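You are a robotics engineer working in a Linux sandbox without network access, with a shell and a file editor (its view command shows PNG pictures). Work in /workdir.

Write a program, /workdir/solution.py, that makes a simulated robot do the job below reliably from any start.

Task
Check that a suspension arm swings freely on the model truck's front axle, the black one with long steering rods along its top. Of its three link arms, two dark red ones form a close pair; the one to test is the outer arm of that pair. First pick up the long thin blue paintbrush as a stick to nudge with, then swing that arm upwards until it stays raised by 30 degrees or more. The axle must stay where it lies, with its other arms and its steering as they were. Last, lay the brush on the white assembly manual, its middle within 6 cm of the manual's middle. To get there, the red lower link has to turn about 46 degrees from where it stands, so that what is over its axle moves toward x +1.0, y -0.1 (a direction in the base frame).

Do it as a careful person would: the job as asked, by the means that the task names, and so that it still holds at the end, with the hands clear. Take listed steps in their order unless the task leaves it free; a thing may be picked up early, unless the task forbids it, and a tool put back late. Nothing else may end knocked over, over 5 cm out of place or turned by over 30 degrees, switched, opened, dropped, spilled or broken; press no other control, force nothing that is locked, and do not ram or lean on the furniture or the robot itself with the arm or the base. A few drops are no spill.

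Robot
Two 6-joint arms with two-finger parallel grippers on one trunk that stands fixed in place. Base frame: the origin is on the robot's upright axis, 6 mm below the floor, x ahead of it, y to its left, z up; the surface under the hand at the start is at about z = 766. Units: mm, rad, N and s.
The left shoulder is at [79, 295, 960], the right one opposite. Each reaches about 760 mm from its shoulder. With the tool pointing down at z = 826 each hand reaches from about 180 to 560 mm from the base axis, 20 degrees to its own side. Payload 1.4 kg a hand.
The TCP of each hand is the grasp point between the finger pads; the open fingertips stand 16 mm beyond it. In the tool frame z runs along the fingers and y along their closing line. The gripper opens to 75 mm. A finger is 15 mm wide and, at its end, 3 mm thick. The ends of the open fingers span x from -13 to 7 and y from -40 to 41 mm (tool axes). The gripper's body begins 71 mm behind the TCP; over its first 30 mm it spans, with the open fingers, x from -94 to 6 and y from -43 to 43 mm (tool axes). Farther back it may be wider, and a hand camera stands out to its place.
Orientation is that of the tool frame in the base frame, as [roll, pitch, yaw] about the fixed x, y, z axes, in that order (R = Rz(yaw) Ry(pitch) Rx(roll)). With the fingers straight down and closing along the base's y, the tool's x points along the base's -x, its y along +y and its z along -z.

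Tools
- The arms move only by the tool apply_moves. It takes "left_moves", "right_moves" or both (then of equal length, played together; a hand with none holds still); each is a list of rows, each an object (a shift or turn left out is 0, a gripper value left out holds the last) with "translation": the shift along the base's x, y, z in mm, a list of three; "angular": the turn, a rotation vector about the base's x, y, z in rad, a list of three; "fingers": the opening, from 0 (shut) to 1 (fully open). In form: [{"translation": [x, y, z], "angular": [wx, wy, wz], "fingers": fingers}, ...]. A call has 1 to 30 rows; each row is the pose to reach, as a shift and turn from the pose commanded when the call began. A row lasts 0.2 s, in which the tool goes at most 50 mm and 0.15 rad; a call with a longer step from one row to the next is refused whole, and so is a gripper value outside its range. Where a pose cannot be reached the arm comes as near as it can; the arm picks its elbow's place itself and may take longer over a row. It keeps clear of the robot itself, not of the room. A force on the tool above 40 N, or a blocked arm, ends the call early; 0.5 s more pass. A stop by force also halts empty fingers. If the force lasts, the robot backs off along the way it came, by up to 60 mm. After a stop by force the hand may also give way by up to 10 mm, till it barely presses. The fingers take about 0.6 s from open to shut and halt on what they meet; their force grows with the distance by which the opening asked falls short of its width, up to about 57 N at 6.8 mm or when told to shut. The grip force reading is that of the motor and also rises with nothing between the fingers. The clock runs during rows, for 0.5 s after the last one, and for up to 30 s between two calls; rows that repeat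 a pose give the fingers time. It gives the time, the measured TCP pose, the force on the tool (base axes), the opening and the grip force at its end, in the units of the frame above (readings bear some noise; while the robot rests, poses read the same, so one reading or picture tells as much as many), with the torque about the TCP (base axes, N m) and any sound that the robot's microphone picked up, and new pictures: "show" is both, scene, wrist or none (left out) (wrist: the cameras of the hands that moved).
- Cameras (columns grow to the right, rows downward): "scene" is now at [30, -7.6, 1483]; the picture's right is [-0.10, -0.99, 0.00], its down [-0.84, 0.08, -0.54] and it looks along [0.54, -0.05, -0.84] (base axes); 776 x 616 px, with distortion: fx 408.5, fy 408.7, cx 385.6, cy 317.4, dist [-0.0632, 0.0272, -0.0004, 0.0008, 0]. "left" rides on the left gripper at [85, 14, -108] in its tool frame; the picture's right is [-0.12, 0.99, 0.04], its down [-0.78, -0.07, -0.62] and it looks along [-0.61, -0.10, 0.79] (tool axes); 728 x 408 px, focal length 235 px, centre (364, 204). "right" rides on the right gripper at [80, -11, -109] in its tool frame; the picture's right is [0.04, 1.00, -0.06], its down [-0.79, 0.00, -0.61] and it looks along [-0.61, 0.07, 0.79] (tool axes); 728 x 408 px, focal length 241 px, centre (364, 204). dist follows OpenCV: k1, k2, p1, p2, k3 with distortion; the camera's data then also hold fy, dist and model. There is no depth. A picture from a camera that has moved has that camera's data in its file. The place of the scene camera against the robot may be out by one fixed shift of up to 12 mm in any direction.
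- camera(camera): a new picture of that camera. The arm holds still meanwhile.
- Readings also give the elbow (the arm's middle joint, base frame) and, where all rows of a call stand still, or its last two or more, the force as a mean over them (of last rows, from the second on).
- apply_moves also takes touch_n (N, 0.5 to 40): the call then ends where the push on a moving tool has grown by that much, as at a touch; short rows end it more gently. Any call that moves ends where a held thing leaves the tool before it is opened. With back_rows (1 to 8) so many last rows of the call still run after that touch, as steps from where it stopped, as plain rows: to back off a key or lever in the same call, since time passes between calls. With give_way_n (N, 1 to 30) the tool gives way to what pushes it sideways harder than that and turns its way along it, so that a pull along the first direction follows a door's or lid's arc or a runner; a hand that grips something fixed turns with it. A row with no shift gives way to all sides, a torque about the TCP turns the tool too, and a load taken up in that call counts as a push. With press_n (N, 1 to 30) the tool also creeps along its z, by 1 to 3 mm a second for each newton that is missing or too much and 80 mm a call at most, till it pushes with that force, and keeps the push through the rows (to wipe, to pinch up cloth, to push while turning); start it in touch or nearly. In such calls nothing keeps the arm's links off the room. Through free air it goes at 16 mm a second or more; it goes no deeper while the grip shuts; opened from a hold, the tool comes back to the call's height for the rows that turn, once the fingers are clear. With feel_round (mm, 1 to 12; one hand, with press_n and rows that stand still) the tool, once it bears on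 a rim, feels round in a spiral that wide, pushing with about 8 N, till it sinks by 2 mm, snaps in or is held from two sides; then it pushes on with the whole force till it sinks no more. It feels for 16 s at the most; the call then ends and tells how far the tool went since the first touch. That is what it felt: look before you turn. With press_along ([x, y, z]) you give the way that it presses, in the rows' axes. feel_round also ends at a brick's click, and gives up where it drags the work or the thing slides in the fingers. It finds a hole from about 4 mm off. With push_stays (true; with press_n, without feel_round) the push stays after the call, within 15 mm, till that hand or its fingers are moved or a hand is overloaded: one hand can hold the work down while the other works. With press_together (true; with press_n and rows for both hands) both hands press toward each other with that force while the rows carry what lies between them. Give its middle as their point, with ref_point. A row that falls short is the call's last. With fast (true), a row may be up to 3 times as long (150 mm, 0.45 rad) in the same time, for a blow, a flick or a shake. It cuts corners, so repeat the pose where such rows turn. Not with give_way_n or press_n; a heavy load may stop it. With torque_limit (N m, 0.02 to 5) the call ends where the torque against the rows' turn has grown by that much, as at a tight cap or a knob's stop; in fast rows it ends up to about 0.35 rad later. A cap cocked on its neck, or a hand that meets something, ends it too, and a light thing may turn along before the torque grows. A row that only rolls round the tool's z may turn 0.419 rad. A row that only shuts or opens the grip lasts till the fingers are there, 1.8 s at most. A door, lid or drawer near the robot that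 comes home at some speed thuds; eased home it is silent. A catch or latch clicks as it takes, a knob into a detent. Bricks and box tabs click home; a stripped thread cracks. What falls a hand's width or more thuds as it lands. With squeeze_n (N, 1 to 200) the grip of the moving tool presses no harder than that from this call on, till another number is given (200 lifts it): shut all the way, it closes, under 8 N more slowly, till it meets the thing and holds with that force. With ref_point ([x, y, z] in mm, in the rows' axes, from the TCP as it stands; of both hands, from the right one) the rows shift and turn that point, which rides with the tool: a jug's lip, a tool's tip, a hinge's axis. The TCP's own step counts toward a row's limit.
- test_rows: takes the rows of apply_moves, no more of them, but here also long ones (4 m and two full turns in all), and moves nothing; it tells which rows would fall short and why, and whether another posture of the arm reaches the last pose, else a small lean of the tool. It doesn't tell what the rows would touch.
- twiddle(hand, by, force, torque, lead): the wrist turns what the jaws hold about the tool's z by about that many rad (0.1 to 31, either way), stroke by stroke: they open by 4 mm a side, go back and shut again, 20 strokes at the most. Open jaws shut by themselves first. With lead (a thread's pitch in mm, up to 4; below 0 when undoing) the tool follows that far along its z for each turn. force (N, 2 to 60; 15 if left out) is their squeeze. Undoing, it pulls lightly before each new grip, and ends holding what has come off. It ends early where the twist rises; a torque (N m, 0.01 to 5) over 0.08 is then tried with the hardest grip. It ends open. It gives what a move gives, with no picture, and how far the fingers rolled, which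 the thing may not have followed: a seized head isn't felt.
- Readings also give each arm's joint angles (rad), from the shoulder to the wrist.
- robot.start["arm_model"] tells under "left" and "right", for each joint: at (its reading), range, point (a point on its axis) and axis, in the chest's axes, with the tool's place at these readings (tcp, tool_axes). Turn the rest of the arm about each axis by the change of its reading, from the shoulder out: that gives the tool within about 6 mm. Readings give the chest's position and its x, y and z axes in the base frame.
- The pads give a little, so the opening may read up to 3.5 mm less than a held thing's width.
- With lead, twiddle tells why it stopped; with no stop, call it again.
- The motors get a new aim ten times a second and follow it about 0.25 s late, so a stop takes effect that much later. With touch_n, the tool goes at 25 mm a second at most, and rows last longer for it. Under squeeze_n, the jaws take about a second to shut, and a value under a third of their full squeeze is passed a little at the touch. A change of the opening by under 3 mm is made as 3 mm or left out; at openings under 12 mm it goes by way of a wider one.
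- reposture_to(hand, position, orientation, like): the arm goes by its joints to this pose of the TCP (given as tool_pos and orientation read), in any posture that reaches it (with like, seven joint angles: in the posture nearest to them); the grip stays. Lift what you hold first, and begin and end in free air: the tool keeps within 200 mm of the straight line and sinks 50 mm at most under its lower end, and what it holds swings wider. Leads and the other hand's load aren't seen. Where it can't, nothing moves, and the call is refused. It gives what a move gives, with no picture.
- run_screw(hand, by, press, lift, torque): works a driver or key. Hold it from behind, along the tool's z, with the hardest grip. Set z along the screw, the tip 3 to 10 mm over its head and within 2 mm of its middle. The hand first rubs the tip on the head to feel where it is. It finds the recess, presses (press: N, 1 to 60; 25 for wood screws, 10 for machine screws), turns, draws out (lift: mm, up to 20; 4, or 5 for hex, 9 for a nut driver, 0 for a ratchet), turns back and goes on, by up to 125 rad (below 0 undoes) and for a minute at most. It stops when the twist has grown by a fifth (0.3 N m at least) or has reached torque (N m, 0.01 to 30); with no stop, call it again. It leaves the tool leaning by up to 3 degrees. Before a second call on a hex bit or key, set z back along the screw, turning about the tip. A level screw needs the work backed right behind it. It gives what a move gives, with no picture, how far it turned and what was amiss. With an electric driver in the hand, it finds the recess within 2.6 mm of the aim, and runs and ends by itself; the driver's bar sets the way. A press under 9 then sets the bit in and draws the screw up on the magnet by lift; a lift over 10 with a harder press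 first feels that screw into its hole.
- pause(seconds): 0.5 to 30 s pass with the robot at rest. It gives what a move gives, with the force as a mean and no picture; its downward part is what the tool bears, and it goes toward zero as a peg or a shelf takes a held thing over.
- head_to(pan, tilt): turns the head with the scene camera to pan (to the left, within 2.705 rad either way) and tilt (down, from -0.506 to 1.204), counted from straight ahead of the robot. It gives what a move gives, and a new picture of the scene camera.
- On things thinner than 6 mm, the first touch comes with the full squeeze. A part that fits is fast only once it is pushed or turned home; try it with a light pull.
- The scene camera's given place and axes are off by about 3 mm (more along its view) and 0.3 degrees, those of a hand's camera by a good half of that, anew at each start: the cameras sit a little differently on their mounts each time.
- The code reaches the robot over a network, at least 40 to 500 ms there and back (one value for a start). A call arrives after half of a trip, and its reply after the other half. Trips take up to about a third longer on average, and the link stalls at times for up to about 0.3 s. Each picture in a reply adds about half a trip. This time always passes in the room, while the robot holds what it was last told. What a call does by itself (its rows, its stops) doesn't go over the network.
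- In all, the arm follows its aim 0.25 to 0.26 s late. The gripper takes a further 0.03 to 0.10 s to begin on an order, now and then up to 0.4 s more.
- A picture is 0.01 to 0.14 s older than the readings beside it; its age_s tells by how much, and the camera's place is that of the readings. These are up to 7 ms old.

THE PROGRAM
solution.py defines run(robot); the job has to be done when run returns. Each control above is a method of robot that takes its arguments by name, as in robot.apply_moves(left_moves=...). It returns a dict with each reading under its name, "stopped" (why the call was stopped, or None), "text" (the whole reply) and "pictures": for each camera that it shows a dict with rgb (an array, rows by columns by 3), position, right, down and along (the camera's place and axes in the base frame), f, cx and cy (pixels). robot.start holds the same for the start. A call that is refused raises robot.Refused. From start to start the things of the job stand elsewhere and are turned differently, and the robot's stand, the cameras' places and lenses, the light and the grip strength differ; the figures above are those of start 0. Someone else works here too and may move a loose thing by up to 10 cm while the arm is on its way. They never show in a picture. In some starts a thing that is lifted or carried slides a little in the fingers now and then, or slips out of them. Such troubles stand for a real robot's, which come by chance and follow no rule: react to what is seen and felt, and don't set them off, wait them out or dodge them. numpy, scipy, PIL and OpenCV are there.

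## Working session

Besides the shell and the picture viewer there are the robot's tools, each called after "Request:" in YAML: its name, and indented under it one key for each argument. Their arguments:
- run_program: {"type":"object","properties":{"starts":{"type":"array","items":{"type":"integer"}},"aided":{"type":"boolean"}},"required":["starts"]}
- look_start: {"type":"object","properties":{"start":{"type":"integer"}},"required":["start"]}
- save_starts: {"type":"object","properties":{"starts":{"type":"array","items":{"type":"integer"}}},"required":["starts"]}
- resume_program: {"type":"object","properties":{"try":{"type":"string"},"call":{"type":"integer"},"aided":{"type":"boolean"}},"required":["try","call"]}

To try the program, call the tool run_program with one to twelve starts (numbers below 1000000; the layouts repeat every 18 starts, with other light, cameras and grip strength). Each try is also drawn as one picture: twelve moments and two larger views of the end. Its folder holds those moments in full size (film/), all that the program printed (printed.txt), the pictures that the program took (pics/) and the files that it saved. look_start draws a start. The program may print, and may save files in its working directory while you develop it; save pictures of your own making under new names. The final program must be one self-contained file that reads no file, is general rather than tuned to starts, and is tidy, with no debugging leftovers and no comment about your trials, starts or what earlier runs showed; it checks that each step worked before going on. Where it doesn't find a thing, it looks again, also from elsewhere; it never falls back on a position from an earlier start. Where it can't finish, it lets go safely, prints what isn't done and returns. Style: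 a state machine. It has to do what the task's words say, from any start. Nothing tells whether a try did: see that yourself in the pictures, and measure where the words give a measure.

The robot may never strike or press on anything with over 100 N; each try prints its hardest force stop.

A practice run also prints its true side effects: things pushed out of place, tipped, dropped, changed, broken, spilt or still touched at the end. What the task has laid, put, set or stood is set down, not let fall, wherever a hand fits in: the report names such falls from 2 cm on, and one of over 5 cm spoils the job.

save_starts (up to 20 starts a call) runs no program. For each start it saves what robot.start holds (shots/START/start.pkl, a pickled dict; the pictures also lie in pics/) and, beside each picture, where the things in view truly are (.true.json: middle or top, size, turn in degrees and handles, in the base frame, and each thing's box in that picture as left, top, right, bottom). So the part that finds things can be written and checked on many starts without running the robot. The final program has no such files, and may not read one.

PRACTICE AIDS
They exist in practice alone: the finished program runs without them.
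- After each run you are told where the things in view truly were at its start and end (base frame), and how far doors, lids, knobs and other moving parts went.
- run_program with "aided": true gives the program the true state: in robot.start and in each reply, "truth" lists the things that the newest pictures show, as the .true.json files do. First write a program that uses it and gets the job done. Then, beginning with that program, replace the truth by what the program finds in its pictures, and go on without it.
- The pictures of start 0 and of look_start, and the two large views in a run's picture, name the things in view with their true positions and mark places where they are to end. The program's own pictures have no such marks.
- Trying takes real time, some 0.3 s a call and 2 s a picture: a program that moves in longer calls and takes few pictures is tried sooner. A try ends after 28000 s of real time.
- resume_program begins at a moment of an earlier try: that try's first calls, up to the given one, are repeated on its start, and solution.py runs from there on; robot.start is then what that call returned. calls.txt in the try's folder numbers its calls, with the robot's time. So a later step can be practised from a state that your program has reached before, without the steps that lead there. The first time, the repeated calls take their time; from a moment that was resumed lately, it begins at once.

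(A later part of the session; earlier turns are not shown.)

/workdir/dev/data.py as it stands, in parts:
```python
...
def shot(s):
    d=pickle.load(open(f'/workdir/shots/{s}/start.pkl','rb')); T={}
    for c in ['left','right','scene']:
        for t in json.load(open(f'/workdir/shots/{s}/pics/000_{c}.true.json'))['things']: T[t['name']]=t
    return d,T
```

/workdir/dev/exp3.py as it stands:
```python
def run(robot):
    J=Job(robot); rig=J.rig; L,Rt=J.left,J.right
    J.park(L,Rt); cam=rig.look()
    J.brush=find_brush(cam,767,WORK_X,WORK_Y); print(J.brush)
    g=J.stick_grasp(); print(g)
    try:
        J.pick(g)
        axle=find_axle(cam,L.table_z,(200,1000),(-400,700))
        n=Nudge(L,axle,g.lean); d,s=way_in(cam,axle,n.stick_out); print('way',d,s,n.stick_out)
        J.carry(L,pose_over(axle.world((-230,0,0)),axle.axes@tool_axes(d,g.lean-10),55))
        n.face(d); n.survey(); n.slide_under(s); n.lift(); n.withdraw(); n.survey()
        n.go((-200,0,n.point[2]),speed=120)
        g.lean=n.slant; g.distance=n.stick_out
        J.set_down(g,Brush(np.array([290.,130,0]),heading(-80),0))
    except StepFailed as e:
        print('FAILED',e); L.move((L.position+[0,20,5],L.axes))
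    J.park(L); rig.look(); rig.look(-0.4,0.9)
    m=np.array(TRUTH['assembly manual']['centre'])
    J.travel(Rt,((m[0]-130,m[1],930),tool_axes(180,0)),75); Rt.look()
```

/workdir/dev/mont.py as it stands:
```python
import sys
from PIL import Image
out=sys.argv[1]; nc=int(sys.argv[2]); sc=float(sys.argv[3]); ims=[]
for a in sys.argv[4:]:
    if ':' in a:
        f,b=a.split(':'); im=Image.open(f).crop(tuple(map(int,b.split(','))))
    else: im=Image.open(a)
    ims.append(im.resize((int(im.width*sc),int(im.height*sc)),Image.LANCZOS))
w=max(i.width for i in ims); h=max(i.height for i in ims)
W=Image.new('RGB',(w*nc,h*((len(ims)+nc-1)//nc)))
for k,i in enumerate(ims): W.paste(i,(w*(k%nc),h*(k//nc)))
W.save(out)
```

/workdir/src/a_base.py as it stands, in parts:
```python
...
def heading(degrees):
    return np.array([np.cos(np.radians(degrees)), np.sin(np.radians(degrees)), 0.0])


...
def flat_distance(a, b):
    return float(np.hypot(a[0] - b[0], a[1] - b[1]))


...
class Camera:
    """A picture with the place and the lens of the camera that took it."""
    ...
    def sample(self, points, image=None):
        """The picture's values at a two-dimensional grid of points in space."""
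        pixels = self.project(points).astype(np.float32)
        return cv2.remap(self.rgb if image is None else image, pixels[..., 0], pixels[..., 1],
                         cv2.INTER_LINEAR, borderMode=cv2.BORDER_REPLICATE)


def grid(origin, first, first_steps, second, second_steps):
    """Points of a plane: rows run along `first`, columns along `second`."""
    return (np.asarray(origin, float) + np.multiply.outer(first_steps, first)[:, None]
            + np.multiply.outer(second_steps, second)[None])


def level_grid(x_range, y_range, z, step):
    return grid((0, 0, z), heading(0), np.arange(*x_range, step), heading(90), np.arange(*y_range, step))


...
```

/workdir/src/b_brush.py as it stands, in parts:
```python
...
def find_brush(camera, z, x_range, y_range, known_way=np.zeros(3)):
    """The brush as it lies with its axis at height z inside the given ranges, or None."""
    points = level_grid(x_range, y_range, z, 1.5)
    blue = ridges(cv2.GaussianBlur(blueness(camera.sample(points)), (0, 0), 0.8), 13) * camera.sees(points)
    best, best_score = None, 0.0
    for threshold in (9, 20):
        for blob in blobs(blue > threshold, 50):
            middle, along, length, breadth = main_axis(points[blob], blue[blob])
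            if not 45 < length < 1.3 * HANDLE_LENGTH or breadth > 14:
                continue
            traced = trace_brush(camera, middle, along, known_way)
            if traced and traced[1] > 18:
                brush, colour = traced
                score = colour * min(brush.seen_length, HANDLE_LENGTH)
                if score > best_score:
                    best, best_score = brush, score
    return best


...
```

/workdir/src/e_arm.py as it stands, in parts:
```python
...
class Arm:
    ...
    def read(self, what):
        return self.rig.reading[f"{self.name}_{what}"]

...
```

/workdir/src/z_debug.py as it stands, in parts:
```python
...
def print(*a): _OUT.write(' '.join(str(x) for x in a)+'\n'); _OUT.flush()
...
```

View /tmp/m.png

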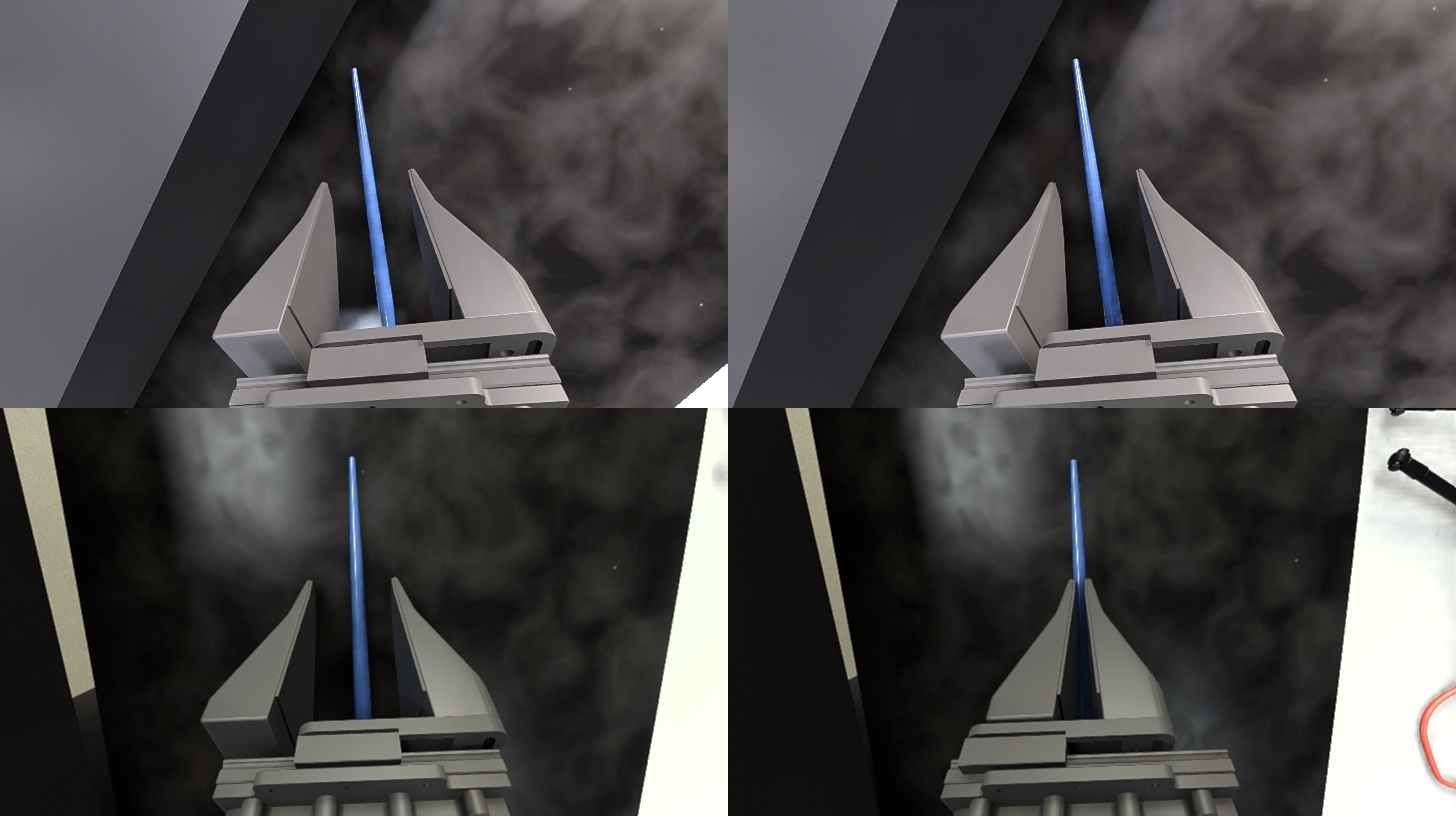

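```bash
cd /workdir && python dev/mont.py /tmp/m2.png 2 0.9 runs/009_start14/pics/007_left.png runs/009_start14/pics/009_left.png
```

```text
(no output)
```

View /tmp/m2.png

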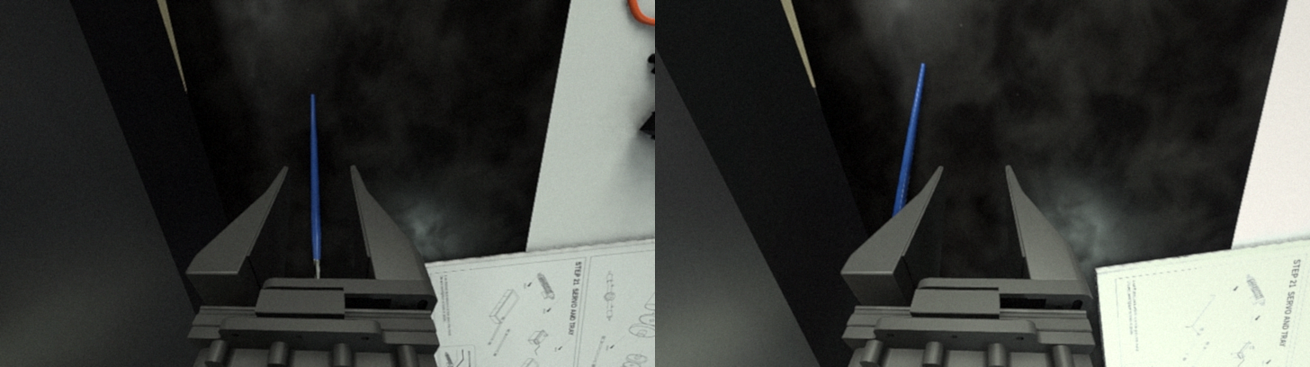

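```bash
cd /workdir && python - <<'E'
import pickle
L=pickle.load(open('runs/009_start14/log.pkl','rb'))
for i in (8,10):
    c,a,r=L[i]; t=r['text']; print(t[t.index('head pan'):][:700]); print(r['stopped'],[k for k in r if not k.startswith(('left','right'))])
E
cat dev/data.py dev/rect.py; ls runs/009_start8/pics runs/009_start9/pics | grep -E "scene.png|right.png" | tr '\n' ' '
cat > /tmp/v.py <<'E'
import pickle,sys,numpy as np,cv2
exec(open('/workdir/src/a_base.py').read())
ims=[]
for d in ['008_start16','009_start8','009_start9','009_start14','008_start2']:
    L=pickle.load(open(f'/workdir/runs/{d}/log.pkl','rb'))
    r=[r for c,a,r in L if c=='head_to'][-1]
    ims.append(Camera(r['pictures']['scene']).sample(level_grid((240,780),(-480,80),768,1.5))[::-1,::-1])
sys.path.insert(0,'/workdir/dev'); from data import shot
for s in (1,3,5):
    ims.append(Camera(shot(s)[0]['pictures']['scene']).sample(level_grid((240,780),(-480,80),768,1.5))[::-1,::-1])
cv2.imwrite('/tmp/v.png',np.vstack([np.hstack(ims[:4]),np.hstack(ims[4:])])[...,::-1])
E
python /tmp/v.py
```

```text
head pan, tilt: [0.0, 1.0]
None ['stopped', 'text', 't', 'chest position', 'chest axes', 'head pan, tilt', 'truth', 'pictures']
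head pan, tilt: [0.0, 1.0]
None ['stopped', 'text', 't', 'chest position', 'chest axes', 'head pan, tilt', 'truth', 'pictures']
import json,pickle,numpy as np
def shot(s):
    d=pickle.load(open(f'/workdir/shots/{s}/start.pkl','rb')); T={}
    for c in ['left','right','scene']:
        for t in json.load(open(f'/workdir/shots/{s}/pics/000_{c}.true.json'))['things']: T[t['name']]=t
    return d,T
import numpy as np, cv2
def project(pic,P):
    d=np.asarray(P,float)-pic['position']; z=d@pic['along']; x=d@pic['right']/z; y=d@pic['down']/z
    if 'dist' in pic:
        k1,k2,p1,p2,k3=pic['dist']; r=x*x+y*y; g=1+k1*r+k2*r*r+k3*r**3
        x,y=x*g+2*p1*x*y+p2*(r+2*x*x),y*g+p1*(r+2*y*y)+2*p2*x*y
    return np.stack([pic['cx']+pic['f']*x,pic['cy']+pic.get('fy',pic['f'])*y],-1)
def top(pic,x0,x1,y0,y1,z,s=1.):
    X,Y=np.meshgrid(np.arange(x1,x0,-s),np.arange(y1,y0,-s),indexing='ij')
    uv=project(pic,np.stack([X,Y,0*X+z],-1)).astype(np.float32)
    return cv2.remap(pic['rgb'],uv[...,0],uv[...,1],cv2.INTER_CUBIC)
000_right.png 000_scene.png 004_scene.png 061_scene.png 062_scene.png 064_right.png 000_right.png 000_scene.png 004_scene.png 063_scene.png 064_scene.png 066_right.png [ WARN:0@0.396] global loadsave.cpp:1063 imwrite_ Unsupported depth image for selected encoder is fallbacked to CV_8U.
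```

View /tmp/v.png

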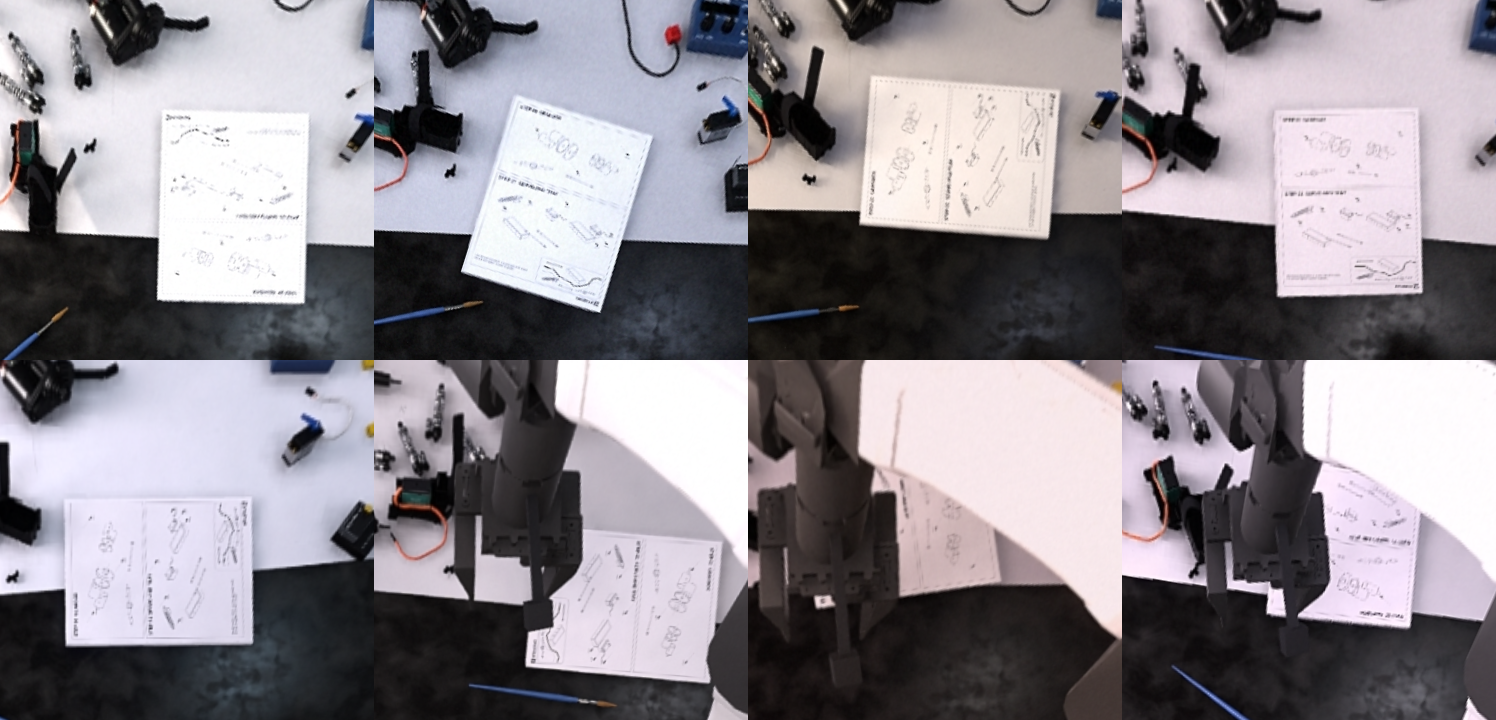

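```bash
cd /workdir && cat > src/d_manual.py <<'E'

# --------------------------------------------------------------------------- seeing the manual

MANUAL_SIZE = np.array([279.0, 216.0])


@dataclass
class Manual:
    """The middle of the manual and the direction (degrees) of its long sides."""
    middle: np.ndarray
    direction: float


def find_manual(camera, z, x_range, y_range):
    """The white rectangle of the manual's size with print on it, or None."""
    grey = cv2.GaussianBlur(camera.rgb.mean(axis=2), (0, 0), 0.6)
    paper = cv2.morphologyEx(grey, cv2.MORPH_CLOSE, np.ones((5, 5), np.uint8))
    zone = level_grid(x_range, y_range, z, 10.0)
    dark = (paper < 0.55 * np.percentile(camera.sample(zone, paper), 85)).astype(np.float32)
    ink = np.clip((1 - grey / (paper + 1) - 0.03) / 0.04, 0, 1) * (1 - cv2.dilate(dark, np.ones((7, 7), np.uint8)))
    layers = cv2.GaussianBlur(np.dstack([np.log(grey + 20), 2 * ink - 6 * dark]), (0, 0), 0.6)

    step, centre = 3.0, zone.mean(axis=(0, 1))
    radius = flat_distance(centre, zone[0, 0]) + MANUAL_SIZE[0] / 2
    steps = np.arange(-radius, radius, step)
    size = np.round(MANUAL_SIZE / step).astype(int)
    best, best_score = None, 0.7
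    for direction in range(0, 180, 2):
        points = grid(centre, heading(direction), steps, heading(direction + 90), steps)
        light, page = np.moveaxis(camera.sample(points, layers), -1, 0)
        score = ndimage.uniform_filter(page, size - 4)
        for axis in (0, 1):
            rise = np.clip(np.gradient(light, axis=axis) / 0.02, -1, 1)
            rise = ndimage.uniform_filter1d(rise, size[1 - axis] - 4, axis=1 - axis)
            for side in (1, -1):
                edge = ndimage.maximum_filter1d(side * rise, 5, axis=axis)
                score += np.roll(edge, side * (size[axis] // 2), axis=axis) / 4
        if score.max() > best_score:
            best, best_score = Manual(points.reshape(-1, 3)[score.argmax()], direction), score.max()
    return best

E
cat > dev/t_manual.py <<'E'
import pickle,sys,glob,time,numpy as np
for f in ('a_base','b_brush','c_axle'): exec(open(f'/workdir/src/{f}.py').read())
exec(open('/workdir/src/d_manual.py').read().replace("    return best\n","    return best,best_score\n").replace("None, 0.7","None, 0.0"))
for d in sorted(sum([glob.glob(f'/workdir/runs/{a}*') for a in sys.argv[1:]],[])):
    L=pickle.load(open(d+'/log.pkl','rb')); out=[]
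    for c,a,r in L:
        if c!='head_to': continue
        T=[t for t in r.get('truth',[]) if t['name']=='assembly manual']
        if not T: continue
        cam=Camera(r['pictures']['scene']); t=time.time()
        m,s=find_manual(cam,768,(330,680),(-400,0)); t=time.time()-t
        out.append('%.0f/%.0f s%.2f'%(flat_distance(m.middle,T[0]['centre']),(m.direction-T[0]['yaw'])%180-90,s))
    print(d[14:],out,'%.1fs'%t)
E
python dev/t_manual.py 006 007 008 009
```

```text
006_start8 ['15/1 s1.29', '15/1 s1.29'] 0.5s
007_start8 ['15/1 s1.29', '15/1 s1.29'] 0.6s
008_start16 ['6/0 s1.15', '6/0 s1.17', '3/0 s1.17'] 0.5s
008_start2 ['5/1 s1.27'] 0.5s
008_start8 ['15/1 s1.29', '15/1 s1.29', '15/1 s1.26'] 0.6s
009_start14 ['6/1 s1.29'] 0.6s
009_start8 ['15/1 s1.30', '15/1 s1.29', '15/1 s1.27'] 0.6s
009_start9 ['8/0 s1.29', '8/0 s1.29', '7/0 s1.29'] 0.6s
```

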